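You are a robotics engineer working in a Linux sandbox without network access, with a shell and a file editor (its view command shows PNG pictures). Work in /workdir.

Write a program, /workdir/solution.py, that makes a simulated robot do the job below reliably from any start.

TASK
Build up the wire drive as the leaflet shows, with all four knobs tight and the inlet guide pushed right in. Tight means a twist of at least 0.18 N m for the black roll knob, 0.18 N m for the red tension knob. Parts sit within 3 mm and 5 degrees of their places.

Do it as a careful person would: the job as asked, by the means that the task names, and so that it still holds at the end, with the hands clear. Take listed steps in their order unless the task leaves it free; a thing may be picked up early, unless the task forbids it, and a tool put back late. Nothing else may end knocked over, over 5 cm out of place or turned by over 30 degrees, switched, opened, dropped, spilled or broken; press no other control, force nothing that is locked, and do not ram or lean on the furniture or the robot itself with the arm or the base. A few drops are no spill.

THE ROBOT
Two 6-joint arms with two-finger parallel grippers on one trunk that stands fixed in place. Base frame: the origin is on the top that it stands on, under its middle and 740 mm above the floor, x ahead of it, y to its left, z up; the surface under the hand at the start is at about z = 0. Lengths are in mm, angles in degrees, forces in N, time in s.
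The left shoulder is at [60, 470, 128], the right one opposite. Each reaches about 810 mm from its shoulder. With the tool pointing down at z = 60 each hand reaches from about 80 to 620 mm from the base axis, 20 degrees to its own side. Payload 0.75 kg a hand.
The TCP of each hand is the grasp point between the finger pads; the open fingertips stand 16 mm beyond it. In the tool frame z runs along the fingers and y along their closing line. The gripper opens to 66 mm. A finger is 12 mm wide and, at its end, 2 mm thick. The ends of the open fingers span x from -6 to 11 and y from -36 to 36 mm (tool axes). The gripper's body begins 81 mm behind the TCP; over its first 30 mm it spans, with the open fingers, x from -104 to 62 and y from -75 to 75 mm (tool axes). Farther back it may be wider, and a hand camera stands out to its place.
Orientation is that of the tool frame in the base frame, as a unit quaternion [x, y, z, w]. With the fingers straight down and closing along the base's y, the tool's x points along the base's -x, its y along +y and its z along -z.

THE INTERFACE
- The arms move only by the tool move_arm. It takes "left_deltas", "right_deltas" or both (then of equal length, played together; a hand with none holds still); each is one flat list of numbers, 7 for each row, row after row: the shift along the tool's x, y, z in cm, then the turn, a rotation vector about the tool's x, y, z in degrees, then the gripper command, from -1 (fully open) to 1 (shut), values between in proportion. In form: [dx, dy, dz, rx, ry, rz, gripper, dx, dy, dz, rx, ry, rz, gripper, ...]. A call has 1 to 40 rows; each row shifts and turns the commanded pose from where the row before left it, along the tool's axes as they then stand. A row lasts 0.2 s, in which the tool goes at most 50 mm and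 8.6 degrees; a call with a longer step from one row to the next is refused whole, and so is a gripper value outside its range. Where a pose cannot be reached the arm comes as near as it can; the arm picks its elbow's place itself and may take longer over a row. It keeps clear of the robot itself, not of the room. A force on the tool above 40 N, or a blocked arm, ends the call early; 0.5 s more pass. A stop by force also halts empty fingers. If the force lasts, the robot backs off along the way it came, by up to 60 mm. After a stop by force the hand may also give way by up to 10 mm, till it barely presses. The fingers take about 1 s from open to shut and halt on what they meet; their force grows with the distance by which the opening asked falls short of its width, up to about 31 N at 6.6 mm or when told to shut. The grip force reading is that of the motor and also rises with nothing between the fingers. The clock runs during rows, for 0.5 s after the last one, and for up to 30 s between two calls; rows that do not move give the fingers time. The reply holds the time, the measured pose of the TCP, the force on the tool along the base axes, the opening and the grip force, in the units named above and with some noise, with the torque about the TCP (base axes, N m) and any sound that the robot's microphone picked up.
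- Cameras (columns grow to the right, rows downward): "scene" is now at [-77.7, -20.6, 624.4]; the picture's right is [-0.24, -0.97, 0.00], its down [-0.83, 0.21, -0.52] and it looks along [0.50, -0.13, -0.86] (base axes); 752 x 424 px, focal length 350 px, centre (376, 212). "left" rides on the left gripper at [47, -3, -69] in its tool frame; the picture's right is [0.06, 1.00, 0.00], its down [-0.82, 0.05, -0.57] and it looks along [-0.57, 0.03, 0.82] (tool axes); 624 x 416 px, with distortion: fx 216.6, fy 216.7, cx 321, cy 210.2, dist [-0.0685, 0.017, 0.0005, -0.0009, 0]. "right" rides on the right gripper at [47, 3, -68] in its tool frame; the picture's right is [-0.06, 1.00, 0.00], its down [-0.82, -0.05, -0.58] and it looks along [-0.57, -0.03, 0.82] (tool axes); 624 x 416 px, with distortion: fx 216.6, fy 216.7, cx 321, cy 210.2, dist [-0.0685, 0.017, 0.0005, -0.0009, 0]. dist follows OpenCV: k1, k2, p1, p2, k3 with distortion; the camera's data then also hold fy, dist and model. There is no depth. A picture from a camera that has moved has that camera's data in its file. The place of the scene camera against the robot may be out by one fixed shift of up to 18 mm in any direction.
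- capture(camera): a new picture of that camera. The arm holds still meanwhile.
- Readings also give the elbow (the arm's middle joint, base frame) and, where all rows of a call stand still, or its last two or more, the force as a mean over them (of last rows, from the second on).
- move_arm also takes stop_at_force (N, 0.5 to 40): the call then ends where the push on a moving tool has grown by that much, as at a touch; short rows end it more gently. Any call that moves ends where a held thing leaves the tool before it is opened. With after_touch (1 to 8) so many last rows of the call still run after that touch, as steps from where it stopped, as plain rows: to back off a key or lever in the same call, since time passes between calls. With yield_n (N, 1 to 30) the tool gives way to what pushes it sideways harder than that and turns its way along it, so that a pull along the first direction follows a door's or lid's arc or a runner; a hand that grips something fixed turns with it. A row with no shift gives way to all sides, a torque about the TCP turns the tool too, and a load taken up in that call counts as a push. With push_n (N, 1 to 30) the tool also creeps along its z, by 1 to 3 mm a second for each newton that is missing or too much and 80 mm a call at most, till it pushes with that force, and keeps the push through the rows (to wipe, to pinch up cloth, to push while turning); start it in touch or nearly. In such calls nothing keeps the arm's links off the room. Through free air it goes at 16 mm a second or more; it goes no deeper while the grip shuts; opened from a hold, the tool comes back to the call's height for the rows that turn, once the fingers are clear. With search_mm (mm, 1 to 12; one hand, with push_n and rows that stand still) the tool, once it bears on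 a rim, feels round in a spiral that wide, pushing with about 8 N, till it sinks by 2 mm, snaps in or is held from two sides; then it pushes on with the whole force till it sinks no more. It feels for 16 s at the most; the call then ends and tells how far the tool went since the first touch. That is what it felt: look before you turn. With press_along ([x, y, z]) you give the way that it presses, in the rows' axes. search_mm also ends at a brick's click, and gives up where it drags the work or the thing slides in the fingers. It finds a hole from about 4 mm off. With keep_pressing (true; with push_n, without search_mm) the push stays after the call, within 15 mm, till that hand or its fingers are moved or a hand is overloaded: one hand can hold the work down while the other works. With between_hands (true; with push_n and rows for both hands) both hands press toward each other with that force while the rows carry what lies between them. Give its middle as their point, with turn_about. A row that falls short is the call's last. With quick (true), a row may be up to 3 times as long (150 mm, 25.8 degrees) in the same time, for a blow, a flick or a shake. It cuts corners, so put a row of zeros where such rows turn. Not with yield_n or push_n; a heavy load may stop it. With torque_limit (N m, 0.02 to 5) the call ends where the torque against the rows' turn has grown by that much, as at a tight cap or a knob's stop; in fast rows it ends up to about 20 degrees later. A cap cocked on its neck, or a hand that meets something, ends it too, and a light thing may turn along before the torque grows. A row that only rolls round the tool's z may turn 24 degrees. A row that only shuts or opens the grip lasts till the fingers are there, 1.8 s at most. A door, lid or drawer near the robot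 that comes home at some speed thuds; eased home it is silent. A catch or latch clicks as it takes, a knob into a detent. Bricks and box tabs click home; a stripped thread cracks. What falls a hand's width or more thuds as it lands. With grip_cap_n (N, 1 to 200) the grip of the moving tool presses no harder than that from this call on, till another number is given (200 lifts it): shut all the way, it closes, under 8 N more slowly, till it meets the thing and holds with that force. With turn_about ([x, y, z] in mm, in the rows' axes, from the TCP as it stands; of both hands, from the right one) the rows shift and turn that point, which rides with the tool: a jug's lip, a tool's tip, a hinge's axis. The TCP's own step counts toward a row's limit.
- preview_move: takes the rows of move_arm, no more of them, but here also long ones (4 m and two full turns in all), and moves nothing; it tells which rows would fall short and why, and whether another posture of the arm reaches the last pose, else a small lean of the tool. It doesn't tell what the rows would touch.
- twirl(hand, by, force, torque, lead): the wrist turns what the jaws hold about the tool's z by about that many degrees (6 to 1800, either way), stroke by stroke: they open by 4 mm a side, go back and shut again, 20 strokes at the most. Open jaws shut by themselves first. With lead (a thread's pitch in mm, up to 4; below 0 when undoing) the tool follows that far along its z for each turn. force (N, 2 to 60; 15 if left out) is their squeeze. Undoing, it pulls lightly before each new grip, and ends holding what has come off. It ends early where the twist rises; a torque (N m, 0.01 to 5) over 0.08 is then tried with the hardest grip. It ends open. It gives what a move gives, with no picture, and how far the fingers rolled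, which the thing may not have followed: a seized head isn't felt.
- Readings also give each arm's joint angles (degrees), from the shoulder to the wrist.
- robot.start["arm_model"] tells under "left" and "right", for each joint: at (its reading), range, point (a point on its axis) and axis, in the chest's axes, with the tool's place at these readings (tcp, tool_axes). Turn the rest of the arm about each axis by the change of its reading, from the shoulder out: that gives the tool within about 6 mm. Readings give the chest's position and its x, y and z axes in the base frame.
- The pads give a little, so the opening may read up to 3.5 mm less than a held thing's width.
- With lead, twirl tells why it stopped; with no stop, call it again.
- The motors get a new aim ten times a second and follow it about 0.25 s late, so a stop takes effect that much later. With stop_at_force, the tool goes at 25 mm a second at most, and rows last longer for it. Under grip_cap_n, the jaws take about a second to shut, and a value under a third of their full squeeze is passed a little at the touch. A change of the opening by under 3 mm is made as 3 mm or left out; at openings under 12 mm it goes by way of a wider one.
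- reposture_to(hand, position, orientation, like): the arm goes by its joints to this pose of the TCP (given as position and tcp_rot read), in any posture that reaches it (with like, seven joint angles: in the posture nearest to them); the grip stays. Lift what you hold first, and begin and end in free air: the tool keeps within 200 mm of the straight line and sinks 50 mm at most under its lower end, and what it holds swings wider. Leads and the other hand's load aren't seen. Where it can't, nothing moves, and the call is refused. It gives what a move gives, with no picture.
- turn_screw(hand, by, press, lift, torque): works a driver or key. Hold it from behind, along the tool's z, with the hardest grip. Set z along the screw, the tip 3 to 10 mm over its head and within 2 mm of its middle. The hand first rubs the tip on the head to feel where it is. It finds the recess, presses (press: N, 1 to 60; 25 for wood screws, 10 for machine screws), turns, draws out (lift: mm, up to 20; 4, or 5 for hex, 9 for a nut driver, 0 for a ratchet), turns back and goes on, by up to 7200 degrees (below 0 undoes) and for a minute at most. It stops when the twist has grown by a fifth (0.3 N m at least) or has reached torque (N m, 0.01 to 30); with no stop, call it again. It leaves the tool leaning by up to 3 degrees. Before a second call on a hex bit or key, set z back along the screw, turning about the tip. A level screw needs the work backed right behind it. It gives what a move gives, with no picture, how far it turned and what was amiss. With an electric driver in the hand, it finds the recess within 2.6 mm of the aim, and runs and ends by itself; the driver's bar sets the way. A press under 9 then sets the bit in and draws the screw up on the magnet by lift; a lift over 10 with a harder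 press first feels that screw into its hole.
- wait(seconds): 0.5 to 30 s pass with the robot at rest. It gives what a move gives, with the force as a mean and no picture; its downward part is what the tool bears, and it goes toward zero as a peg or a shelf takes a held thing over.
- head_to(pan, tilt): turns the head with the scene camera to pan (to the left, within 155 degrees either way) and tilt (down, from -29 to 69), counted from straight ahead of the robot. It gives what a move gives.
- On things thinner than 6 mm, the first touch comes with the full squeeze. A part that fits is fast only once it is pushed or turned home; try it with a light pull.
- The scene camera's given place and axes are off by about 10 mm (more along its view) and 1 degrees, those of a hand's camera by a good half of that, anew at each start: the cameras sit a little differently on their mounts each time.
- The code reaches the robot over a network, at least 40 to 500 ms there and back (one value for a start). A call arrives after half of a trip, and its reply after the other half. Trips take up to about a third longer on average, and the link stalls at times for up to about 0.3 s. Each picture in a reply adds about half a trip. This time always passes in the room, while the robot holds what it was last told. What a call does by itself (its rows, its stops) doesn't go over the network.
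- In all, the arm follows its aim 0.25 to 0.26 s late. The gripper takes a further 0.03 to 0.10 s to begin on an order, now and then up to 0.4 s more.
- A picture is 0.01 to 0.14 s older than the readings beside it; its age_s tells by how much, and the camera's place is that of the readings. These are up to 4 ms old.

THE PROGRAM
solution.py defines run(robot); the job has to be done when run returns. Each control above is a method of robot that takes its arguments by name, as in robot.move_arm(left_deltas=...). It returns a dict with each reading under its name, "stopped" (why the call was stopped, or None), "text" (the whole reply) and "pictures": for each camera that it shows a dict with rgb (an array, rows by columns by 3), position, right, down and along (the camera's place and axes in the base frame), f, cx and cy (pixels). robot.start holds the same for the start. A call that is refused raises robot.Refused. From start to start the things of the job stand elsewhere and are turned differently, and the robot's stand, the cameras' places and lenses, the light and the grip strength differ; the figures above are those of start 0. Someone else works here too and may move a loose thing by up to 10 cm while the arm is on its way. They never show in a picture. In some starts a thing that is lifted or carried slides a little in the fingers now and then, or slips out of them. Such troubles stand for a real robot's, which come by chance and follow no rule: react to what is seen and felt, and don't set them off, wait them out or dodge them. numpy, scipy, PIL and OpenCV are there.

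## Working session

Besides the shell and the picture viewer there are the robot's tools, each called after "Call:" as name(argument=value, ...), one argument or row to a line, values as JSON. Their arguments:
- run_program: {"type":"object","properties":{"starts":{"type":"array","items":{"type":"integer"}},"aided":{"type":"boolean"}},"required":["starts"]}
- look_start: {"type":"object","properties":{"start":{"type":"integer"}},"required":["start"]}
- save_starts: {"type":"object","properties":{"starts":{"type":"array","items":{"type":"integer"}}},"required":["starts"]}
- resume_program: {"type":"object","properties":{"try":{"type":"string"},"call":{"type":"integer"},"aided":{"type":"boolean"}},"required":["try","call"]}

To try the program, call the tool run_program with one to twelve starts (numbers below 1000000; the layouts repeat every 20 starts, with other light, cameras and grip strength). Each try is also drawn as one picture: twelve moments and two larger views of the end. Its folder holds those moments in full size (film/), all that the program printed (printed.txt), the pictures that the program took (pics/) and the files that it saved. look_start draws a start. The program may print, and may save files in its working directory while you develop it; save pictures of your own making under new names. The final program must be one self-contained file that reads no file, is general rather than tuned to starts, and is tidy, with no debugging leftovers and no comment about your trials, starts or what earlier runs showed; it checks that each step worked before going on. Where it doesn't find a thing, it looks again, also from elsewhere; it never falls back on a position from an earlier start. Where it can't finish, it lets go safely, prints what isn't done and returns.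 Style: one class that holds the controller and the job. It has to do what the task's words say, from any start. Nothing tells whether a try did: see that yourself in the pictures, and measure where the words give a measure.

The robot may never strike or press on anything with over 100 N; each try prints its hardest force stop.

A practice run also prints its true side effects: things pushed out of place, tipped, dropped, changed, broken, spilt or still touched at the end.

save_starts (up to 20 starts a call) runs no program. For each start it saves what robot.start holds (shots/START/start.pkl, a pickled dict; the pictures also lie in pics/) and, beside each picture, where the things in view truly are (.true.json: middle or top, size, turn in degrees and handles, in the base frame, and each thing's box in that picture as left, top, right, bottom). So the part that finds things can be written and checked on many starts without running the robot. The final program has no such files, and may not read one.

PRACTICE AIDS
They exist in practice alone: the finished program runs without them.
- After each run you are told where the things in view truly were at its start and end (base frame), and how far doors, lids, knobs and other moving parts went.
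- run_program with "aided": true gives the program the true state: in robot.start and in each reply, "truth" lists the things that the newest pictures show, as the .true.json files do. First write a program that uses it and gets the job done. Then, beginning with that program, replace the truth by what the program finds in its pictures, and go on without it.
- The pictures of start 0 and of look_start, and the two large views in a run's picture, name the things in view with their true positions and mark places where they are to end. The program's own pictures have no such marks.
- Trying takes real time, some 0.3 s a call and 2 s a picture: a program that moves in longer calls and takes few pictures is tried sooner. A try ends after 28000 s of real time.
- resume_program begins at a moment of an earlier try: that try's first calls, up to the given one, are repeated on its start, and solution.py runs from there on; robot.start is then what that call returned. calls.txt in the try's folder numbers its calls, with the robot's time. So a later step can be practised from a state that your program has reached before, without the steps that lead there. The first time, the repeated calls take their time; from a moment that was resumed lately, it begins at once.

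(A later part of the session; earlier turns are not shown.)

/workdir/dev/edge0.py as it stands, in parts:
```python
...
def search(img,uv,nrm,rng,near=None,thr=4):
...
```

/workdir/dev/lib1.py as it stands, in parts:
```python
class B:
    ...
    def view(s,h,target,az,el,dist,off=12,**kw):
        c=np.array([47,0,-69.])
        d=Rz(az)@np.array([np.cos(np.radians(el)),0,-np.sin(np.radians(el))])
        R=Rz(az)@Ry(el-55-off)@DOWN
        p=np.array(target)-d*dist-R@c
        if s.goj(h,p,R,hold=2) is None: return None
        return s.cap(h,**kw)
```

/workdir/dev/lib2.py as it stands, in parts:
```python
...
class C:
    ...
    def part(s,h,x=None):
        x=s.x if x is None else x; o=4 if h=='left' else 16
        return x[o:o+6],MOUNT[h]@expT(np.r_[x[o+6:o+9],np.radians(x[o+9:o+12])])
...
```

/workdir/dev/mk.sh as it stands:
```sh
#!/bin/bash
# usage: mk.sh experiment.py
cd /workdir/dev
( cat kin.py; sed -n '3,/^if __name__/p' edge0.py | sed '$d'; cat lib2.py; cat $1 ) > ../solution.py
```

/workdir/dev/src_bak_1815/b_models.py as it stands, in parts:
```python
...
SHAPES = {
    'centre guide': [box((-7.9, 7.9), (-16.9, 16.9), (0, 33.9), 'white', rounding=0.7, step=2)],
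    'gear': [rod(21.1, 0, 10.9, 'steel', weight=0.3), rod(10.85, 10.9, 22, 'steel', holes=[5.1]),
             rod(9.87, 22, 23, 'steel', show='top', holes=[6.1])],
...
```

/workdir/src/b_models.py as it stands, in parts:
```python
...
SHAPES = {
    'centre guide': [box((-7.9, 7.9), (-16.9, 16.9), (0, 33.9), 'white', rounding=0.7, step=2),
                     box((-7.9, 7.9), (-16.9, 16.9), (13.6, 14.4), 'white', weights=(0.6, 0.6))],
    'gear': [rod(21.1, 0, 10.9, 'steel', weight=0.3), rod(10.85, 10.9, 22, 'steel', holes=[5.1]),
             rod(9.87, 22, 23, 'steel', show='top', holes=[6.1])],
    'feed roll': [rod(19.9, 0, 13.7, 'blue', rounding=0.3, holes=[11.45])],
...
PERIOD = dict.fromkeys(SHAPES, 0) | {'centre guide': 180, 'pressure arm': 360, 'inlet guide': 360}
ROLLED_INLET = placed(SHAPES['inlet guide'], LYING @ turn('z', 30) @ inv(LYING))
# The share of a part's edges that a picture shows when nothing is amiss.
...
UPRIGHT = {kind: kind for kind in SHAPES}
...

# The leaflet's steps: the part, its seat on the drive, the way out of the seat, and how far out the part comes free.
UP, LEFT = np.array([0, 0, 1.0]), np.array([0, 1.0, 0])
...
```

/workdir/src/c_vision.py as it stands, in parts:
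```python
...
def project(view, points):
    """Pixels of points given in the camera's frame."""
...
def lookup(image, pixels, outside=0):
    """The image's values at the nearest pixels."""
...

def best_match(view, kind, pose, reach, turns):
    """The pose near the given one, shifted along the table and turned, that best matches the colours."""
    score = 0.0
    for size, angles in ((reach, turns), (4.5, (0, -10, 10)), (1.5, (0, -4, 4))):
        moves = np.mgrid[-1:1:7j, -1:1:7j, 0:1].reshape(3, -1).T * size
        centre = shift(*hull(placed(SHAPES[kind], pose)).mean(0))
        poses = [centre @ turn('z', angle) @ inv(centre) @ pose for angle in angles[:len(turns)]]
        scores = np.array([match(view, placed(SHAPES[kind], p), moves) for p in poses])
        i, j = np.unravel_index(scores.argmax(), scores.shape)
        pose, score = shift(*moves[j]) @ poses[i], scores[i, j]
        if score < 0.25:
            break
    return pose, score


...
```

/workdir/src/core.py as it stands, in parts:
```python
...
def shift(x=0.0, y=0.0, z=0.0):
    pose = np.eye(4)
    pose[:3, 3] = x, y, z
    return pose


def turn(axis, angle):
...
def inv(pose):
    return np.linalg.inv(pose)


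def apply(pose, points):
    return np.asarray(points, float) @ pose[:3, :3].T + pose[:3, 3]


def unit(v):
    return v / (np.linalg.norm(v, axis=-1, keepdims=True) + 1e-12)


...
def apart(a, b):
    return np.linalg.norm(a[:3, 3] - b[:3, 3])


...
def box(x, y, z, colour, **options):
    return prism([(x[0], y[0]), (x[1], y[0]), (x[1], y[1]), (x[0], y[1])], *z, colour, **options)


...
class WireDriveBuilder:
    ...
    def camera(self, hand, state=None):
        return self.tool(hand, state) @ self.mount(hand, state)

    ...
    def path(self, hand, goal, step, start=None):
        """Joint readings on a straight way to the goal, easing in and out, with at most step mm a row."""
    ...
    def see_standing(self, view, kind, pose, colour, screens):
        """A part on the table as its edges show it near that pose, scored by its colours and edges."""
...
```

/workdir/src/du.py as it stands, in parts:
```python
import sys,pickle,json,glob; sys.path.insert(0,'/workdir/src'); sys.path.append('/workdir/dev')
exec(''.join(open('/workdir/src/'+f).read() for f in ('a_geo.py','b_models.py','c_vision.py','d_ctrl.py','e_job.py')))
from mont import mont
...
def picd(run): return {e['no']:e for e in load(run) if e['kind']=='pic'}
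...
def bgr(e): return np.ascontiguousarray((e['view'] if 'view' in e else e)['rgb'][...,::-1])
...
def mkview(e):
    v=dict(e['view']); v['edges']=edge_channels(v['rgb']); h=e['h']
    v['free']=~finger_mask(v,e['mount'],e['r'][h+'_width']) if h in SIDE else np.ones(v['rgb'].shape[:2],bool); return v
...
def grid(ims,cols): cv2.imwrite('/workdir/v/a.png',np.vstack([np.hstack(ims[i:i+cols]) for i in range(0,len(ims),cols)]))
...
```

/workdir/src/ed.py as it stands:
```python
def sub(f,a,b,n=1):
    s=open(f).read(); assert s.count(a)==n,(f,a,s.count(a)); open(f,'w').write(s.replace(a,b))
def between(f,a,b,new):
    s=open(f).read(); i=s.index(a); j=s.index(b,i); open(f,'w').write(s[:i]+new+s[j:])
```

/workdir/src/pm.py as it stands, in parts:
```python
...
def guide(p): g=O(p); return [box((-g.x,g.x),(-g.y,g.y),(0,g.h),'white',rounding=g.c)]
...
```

View /workdir/v/a.png

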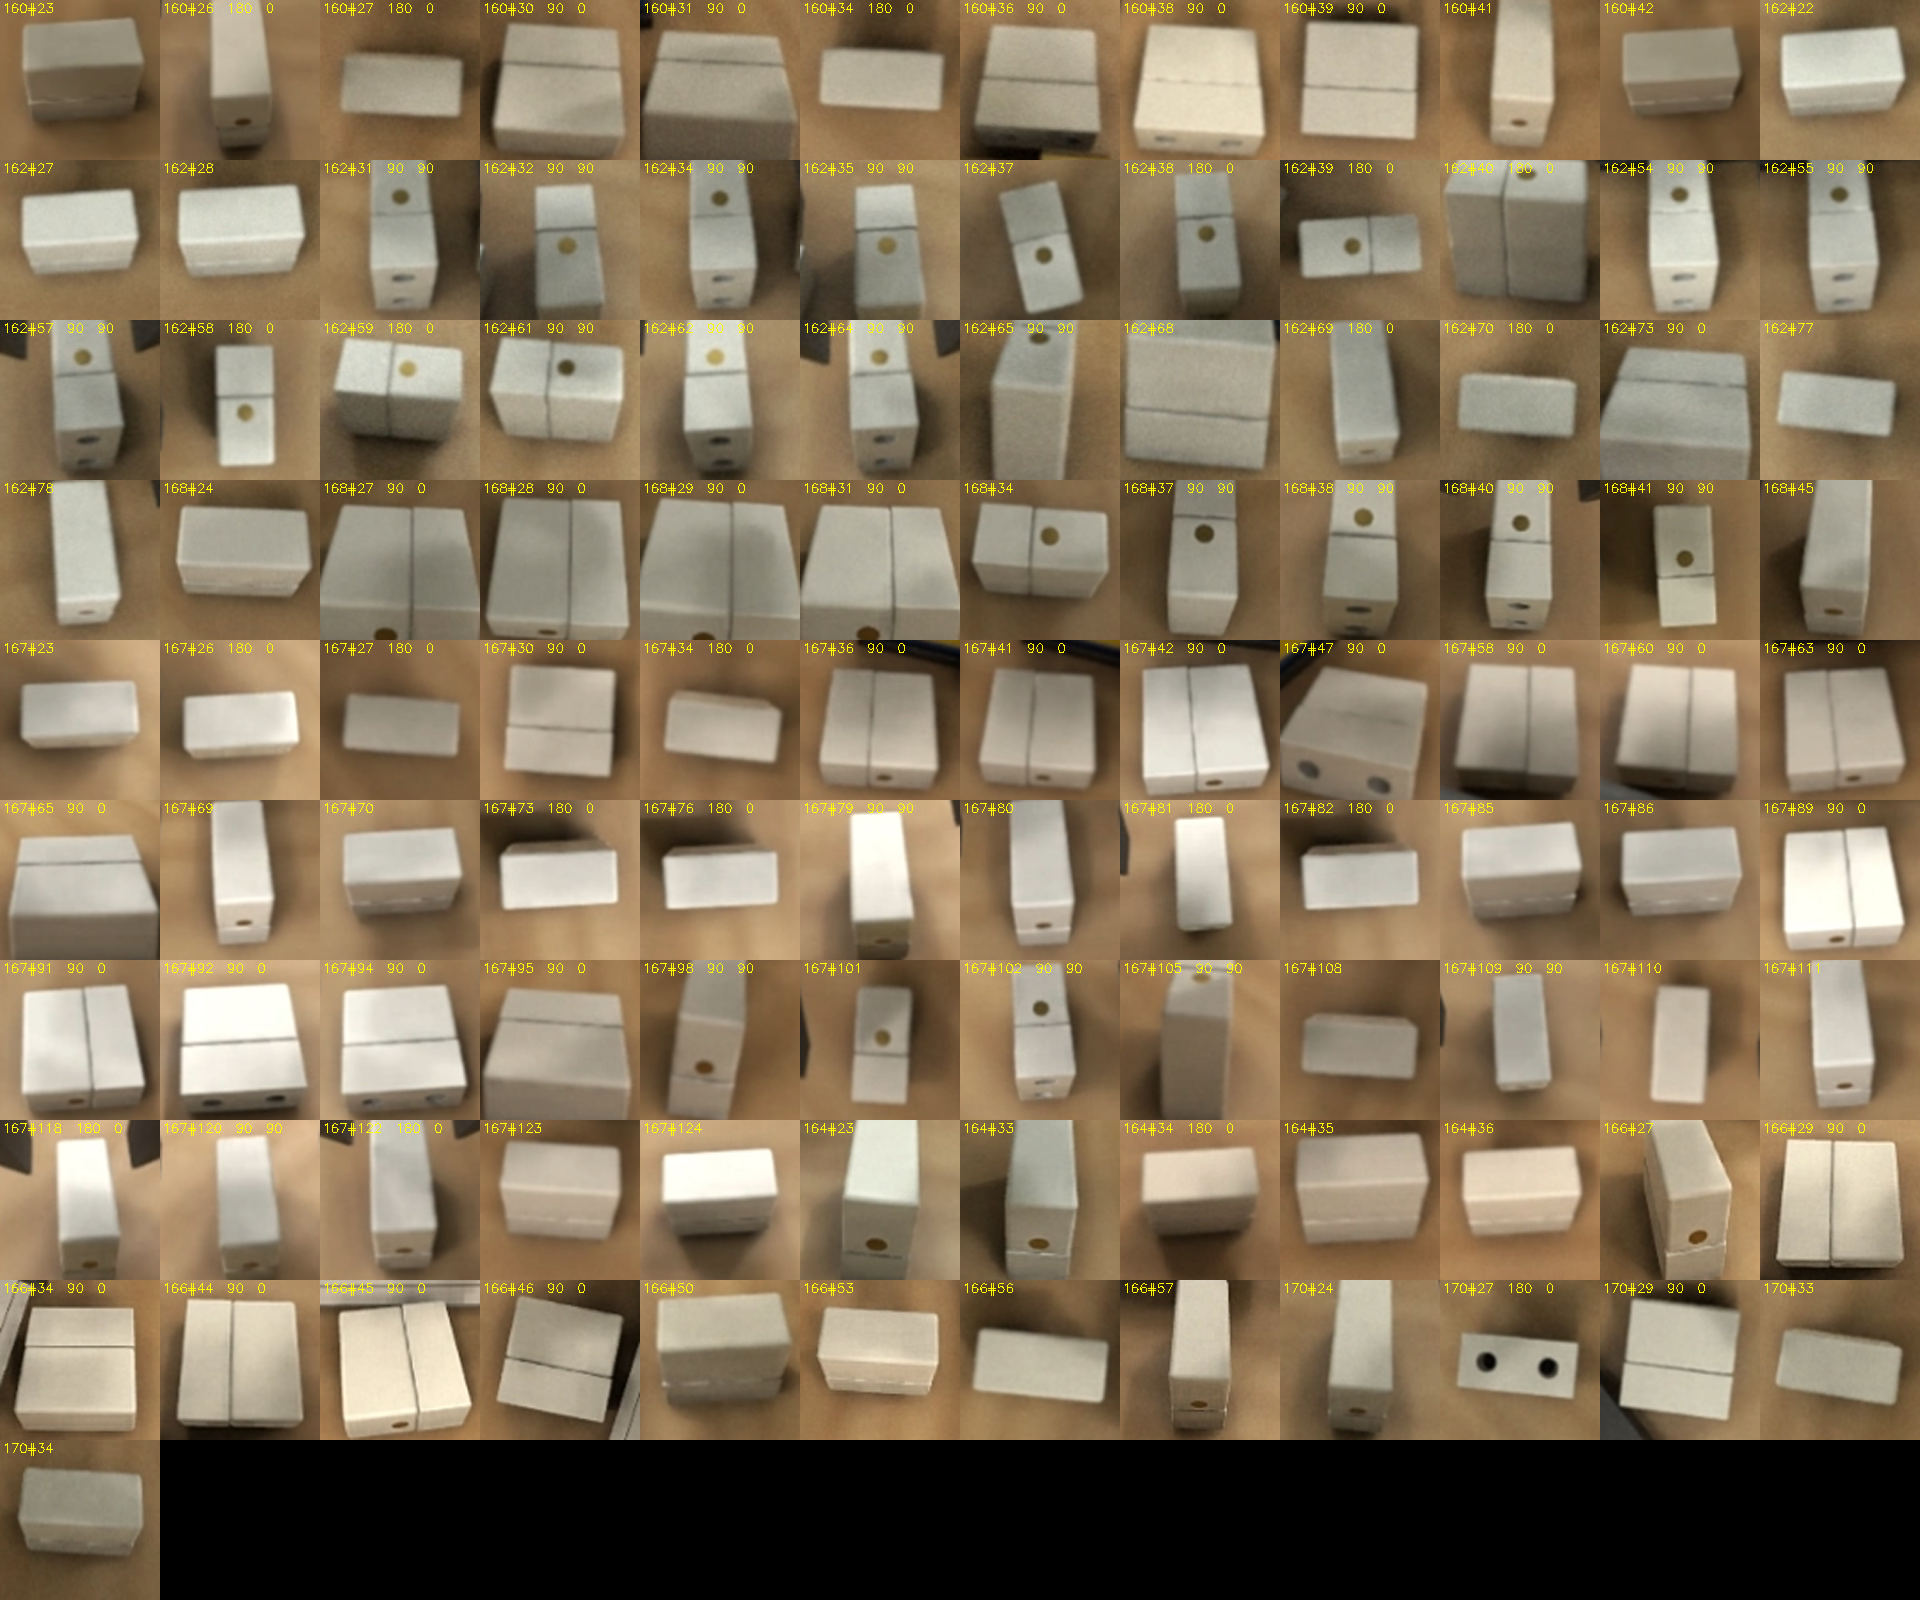

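```bash
cd /workdir/src; grep -h -E "held centre guide share" /workdir/runs/0[23]*/printed.txt | awk '{print int($NF+0.5)}' | sort -n | uniq -c | tr '\n' ' '; echo; python - <<'E'
from ed import *
sub('b_models.py','''    'centre guide': [box((-7.9, 7.9), (-16.9, 16.9), (0, 33.9), 'white', rounding=0.7, step=2),
                     box((-7.9, 7.9), (-16.9, 16.9), (13.6, 14.4), 'white', weights=(0.6, 0.6))],
''','''    'centre guide': [box((-7.9, 7.9), (-16.9, 16.9), (0, 33.9), 'white', rounding=0.7, step=2)],
''')
sub('b_models.py','''ROLLED_INLET =''','''# The dark markings on the centre guide, which are its seam, the wire's mouths and the dowel holes: for each
# a point, the normal of the face, and the way from the point to plain ground on either side.
MARKINGS = np.array([marking for s in (1, -1) for marking in (
    *[((7.9 * s, y, 14), (s, 0, 0), (0, 0, 3)) for y in (-8, 0, 8)],
    ((0, 16.9 * s, 19), (0, s, 0), (5, 0, 0)), ((0, 9 * s, 0), (0, 0, -1), (5, 0, 0)))])
ROLLED_INLET =''')
sub('b_models.py','''# The leaflet's steps:''','''# The ways for the centre guide to lie, with their turns, that only its markings tell apart.
ON_FACE, UPSIDE_DOWN, ON_END = (name for name in SHAPES if name != UPRIGHT[name] == 'centre guide')
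LOOK_ALIKES = [[('centre guide', 0), (UPSIDE_DOWN, 0), (ON_END, 90), (ON_END, 270)],
               [(ON_FACE, angle) for angle in range(0, 360, 90)]]

# The leaflet's steps:''')
sub('c_vision.py','''def best_match(''','''def match_markings(view, pose):
    """How far the picture bears out (above 0) or belies the markings that the centre guide turns to the camera."""
    pose = inv(view['pose']) @ pose
    points, (normals, asides) = apply(pose, MARKINGS[:, 0]), (MARKINGS[:, 1:] @ pose[:3, :3].T).swapaxes(0, 1)
    pixels = project(view, points[:, None] + asides[:, None] * np.linspace(-1, 1, 13)[:, None])
    blue = np.log(cv2.remap(np.float32(view['rgb'][..., 2]), np.float32(pixels), None, cv2.INTER_LINEAR) + 6)
    dip = blue[:, [0, -1]].mean(1) - blue[:, 3:-3].min(1)
    shown = np.maximum(-(normals * unit(points)).sum(1) - 0.3, 0) * lookup(view['free'], pixels).all(1)
    return shown @ np.clip(dip / 0.08 - 1, -1, 2)


def best_match(''')
E
cat > /tmp/g.py <<'E'
import sys,re; sys.path.insert(0,'/workdir/src')
from du import *
ims=[]
class R: start={}
b=WireDriveBuilder(R)
for r in ['035_start160','035_start162','035_start168','035_start167','035_start164','035_start166','035_start170','035_start165']:
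    P=picd(r); k=None
    for l in open(f'/workdir/runs/{r}/printed.txt'):
        m=re.search(r"#(\d+) loose \[\('(centre guide[^']*)', array\(\[(.*?)\]\), (-?\d+)",l)
        if m:
            e=P[int(m.group(1))]; v=mkview(e); p=np.array(eval(m.group(3))); kind=m.group(2); pose=shift(*p)@turn('z',int(m.group(4)))
            ways=[w for w in LOOK_ALIKES if kind in dict(w)][0]; pose=pose@turn('z',-dict(ways)[kind]); part=b.see_standing(v,ways[0][0],pose,.8,[]); pose=part['pose']
            sc=[match_markings(v,pose@turn('z',a)@SHAPES[k][0]['at']) for k,a in ways]; i=int(np.argmax(sc)); k,a=ways[i]; B=pose@turn('z',a)@SHAPES[k][0]['at']
            u=project(v,apply(inv(v['pose']),p+[0,0,14])); im=cv2.getRectSubPix(bgr(e),(90,90),tuple(map(float,u)))
            im=cv2.resize(im,(160,160),interpolation=cv2.INTER_CUBIC); A=inv(v['pose'])@B
            for q in MARKINGS:
                if (A[:3,:3]@q[1])@apply(A,q[0])<0: cv2.circle(im,tuple(((project(v,apply(A,q[0]))-u)*160/90+80).astype(int)),2,(0,0,255),-1)
            im=np.ascontiguousarray(im[::-1,::-1]); cv2.putText(im,r[-3:]+'#'+m.group(1)+' '+k[23:].replace('about',''),(2,12),0,.42,(0,255,255),1); cv2.putText(im,' '.join('%.1f'%x for x in sc),(2,154),0,.42,(255,255,0),1); ims.append(im)
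while len(ims)%12: ims.append(ims[0]*0)
print(len(ims)); grid(ims,12)
E
python /tmp/g.py
```

```text
    116 15     221 33       2 36 
132
```

View /workdir/v/a.png

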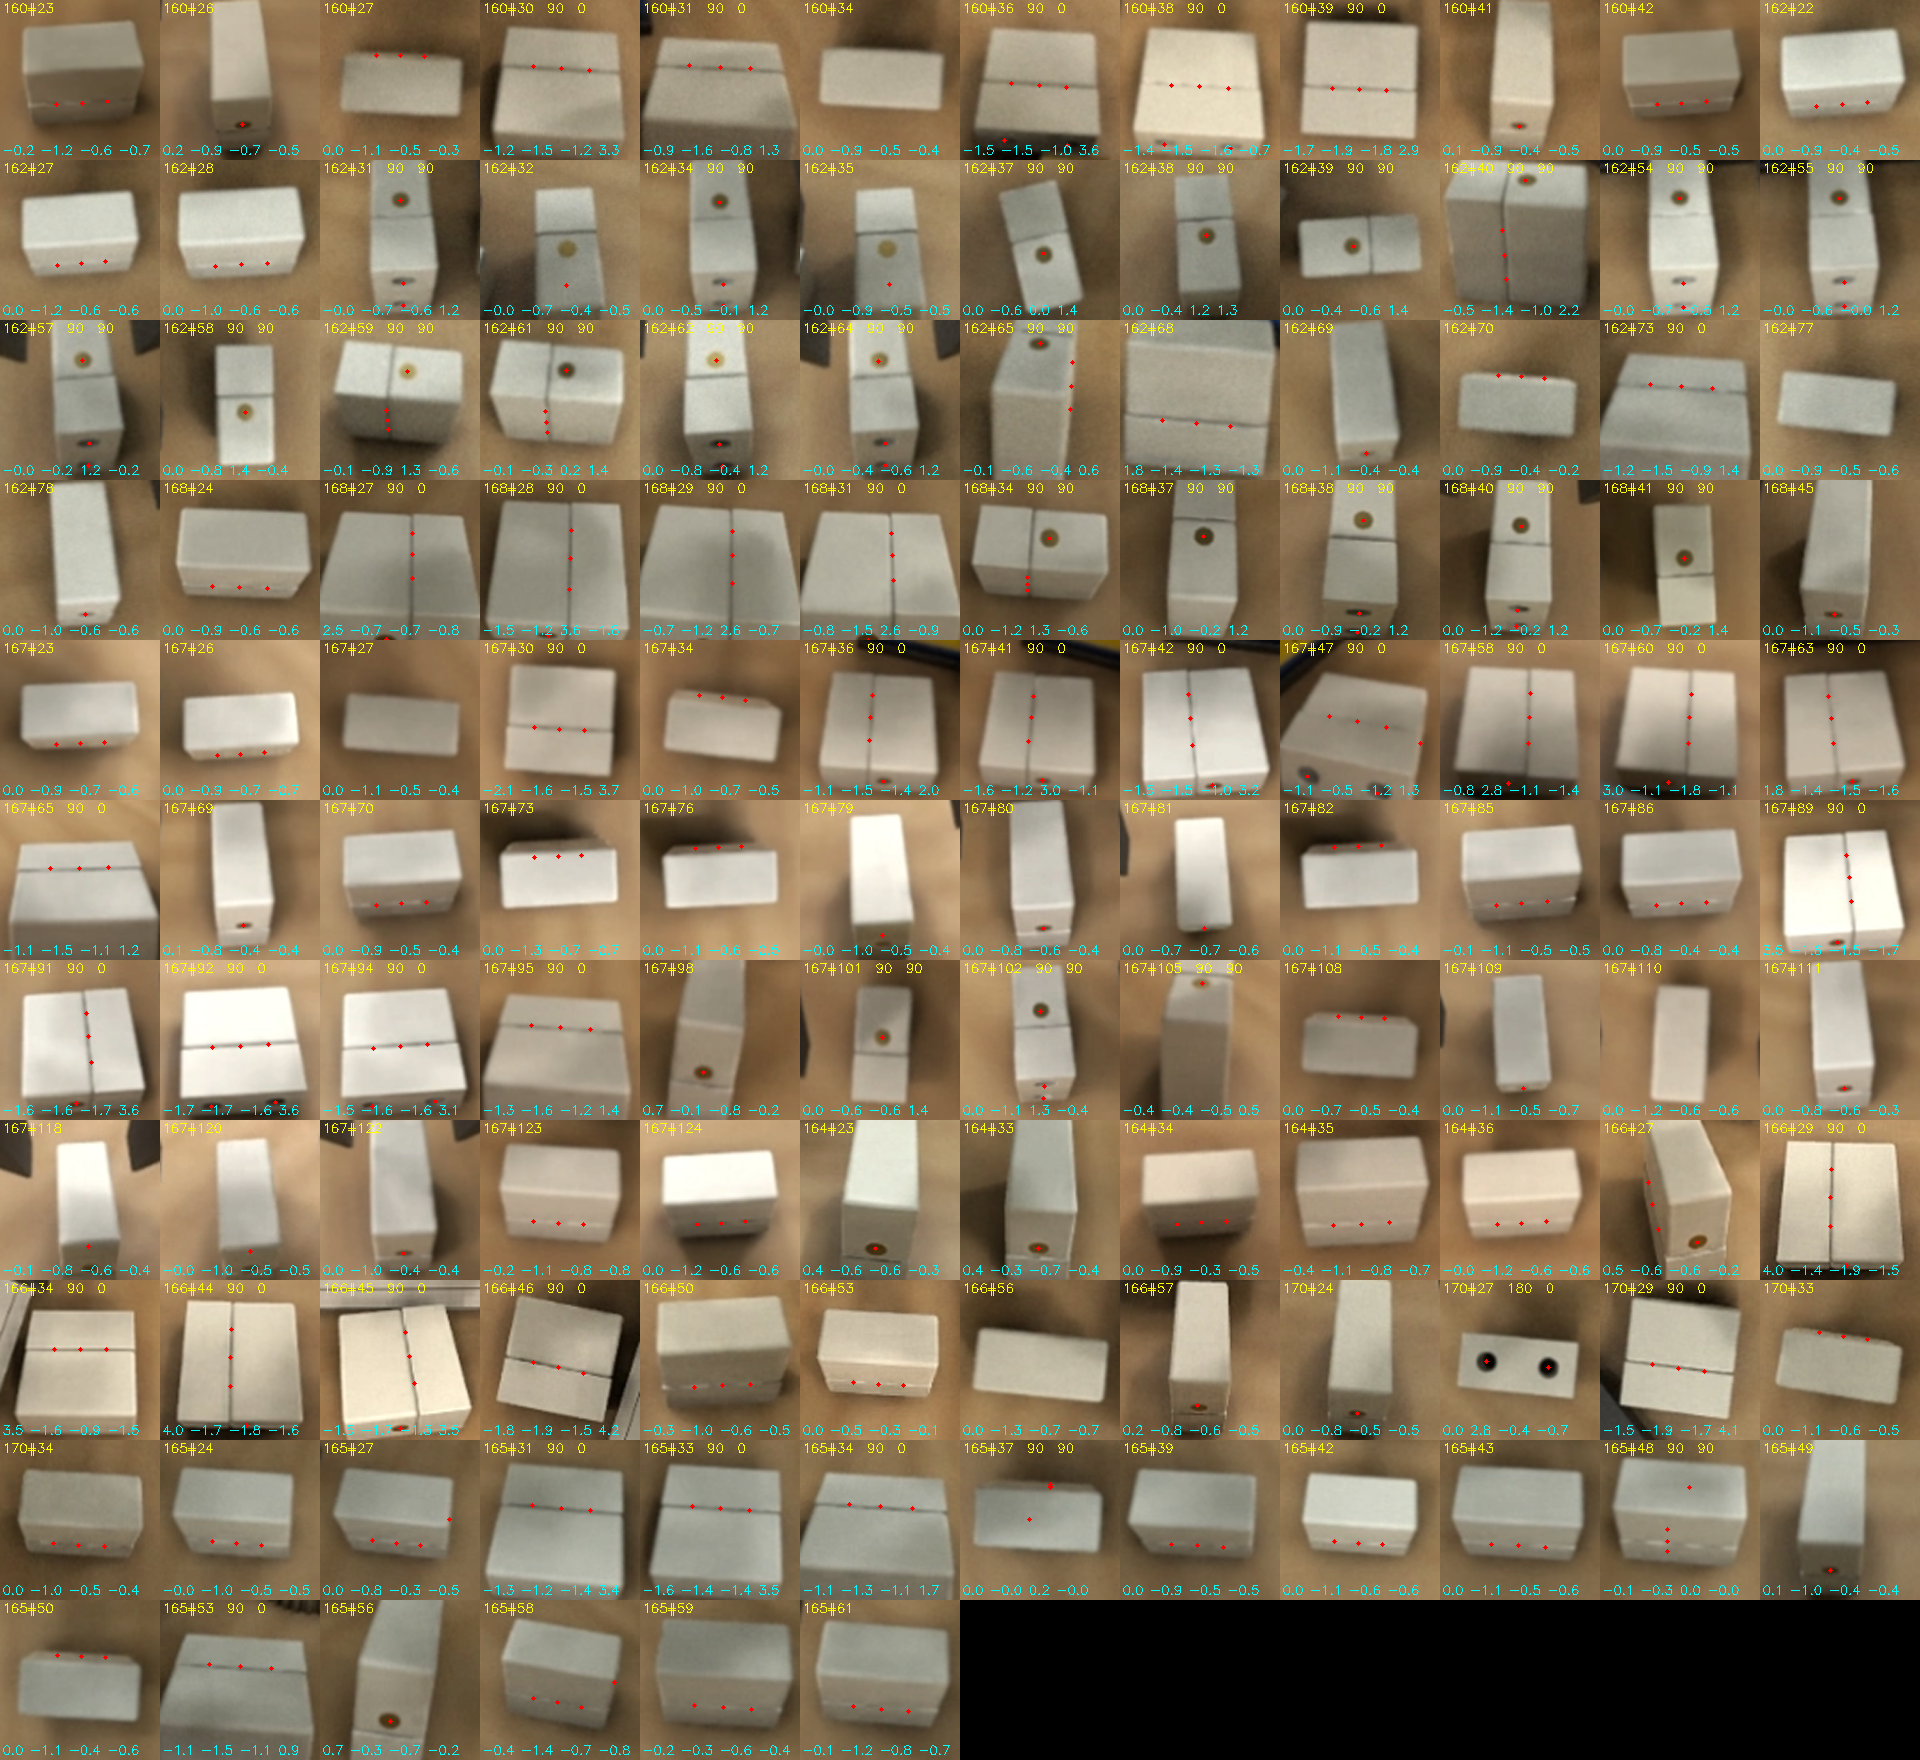

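```bash
cd /workdir/src; ls -la; wc -l *.py; cat mk.sh; cat fin.py
```

```text
total 460
drwxr-xr-x  2 agent agent  4096 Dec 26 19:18 .
drwxr-xr-x 10 agent agent  4096 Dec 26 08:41 ..
-rw-r--r--  1 agent agent 11409 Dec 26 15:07 a_geo.py
-rw-r--r--  1 agent agent 12338 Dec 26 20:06 b_models.py
-rw-r--r--  1 agent agent 14436 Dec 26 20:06 c_vision.py
-rw-r--r--  1 agent agent  1736 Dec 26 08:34 col.py
-rw-r--r--  1 agent agent 93988 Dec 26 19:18 core.py
-rw-r--r--  1 agent agent 20657 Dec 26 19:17 d_ctrl.py
-rw-r--r--  1 agent agent  3761 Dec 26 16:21 dev.py
-rw-r--r--  1 agent agent  8227 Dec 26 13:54 du.py
-rw-r--r--  1 agent agent  1338 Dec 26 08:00 e2.py
-rw-r--r--  1 agent agent  2031 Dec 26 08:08 e3.py
-rw-r--r--  1 agent agent  2524 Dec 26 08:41 e4.py
-rw-r--r--  1 agent agent   860 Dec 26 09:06 e5.py
-rw-r--r--  1 agent agent    29 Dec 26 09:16 e6.py
-rw-r--r--  1 agent agent  1273 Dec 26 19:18 e7.py
-rw-r--r--  1 agent agent 36535 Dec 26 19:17 e_job.py
-rw-r--r--  1 agent agent   226 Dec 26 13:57 ed.py
-rw-r--r--  1 agent agent 18867 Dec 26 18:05 er.py
-rw-r--r--  1 agent agent   492 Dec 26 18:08 fin.py
-rw-r--r--  1 agent agent 90242 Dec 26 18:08 final.py
-rw-r--r--  1 agent agent  1641 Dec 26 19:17 lay.py
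-rwxr-xr-x  1 agent agent   173 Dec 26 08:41 mk.sh
-rw-r--r--  1 agent agent  3328 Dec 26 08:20 pm.py
-rwxr-xr-x  1 agent agent   135 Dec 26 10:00 pr.sh
-rw-r--r--  1 agent agent   477 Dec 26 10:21 res.py
-rw-r--r--  1 agent agent   545 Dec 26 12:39 rx.py
-rwxr-xr-x  1 agent agent   483 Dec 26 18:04 sb.sh
-rw-r--r--  1 agent agent   199 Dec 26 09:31 sh.py
-rw-r--r--  1 agent agent  1465 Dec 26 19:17 t.py
-rw-r--r--  1 agent agent   716 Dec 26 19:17 t10.py
-rw-r--r--  1 agent agent   821 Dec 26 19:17 t11.py
-rw-r--r--  1 agent agent   968 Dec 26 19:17 t12.py
-rw-r--r--  1 agent agent   368 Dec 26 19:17 t13.py
-rw-r--r--  1 agent agent  1497 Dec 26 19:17 t14.py
-rw-r--r--  1 agent agent  1407 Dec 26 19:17 t2.py
-rw-r--r--  1 agent agent   863 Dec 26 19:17 t3.py
-rw-r--r--  1 agent agent   507 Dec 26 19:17 t4.py
-rw-r--r--  1 agent agent   675 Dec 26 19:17 t5.py
-rw-r--r--  1 agent agent  1023 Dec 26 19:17 t6.py
-rw-r--r--  1 agent agent  1483 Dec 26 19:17 t7.py
-rw-r--r--  1 agent agent  1477 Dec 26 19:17 t8.py
-rw-r--r--  1 agent agent  1002 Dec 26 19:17 t9.py
-rw-r--r--  1 agent agent   516 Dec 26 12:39 x1.txt
   264 a_geo.py
   200 b_models.py
   278 c_vision.py
    28 col.py
  1753 core.py
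   372 d_ctrl.py
    59 dev.py
   109 du.py
    22 e2.py
    26 e3.py
    34 e4.py
    12 e5.py
     1 e6.py
    19 e7.py
   659 e_job.py
     4 ed.py
    14 er.py
     9 fin.py
  1707 final.py
    27 lay.py
    28 pm.py
     5 res.py
     7 rx.py
     3 sh.py
    24 t.py
    11 t10.py
    16 t11.py
    11 t12.py
     6 t13.py
    24 t14.py
    21 t2.py
    12 t3.py
    10 t4.py
    14 t5.py
    16 t6.py
    16 t7.py
    29 t8.py
     8 t9.py
  5858 total
#!/bin/bash
cd /workdir/src
cat a_geo.py b_models.py c_vision.py d_ctrl.py e_job.py > core.py
( cat core.py dev.py $1 ) > ../solution.py
python -m py_compile ../solution.py
import re,ast
s=''.join(open('/workdir/src/'+f).read() for f in ('a_geo.py','b_models.py','c_vision.py','d_ctrl.py','e_job.py'))
s=s[:s.index("    def note(self")].rstrip()+'\n'
s=''.join(l for l in s.splitlines(True) if 'self.note(' not in l)
s+='\n\ndef run(robot):\n    WireDriveBuilder(robot).build()\n'
ast.parse(s)
for i,l in enumerate(s.split('\n')):
    if len(l)>120 or l!=l.rstrip(): print('LONG',i+1,l)
open('/workdir/src/final.py','w').write(s); print(len(s.split('\n')),'lines')
```

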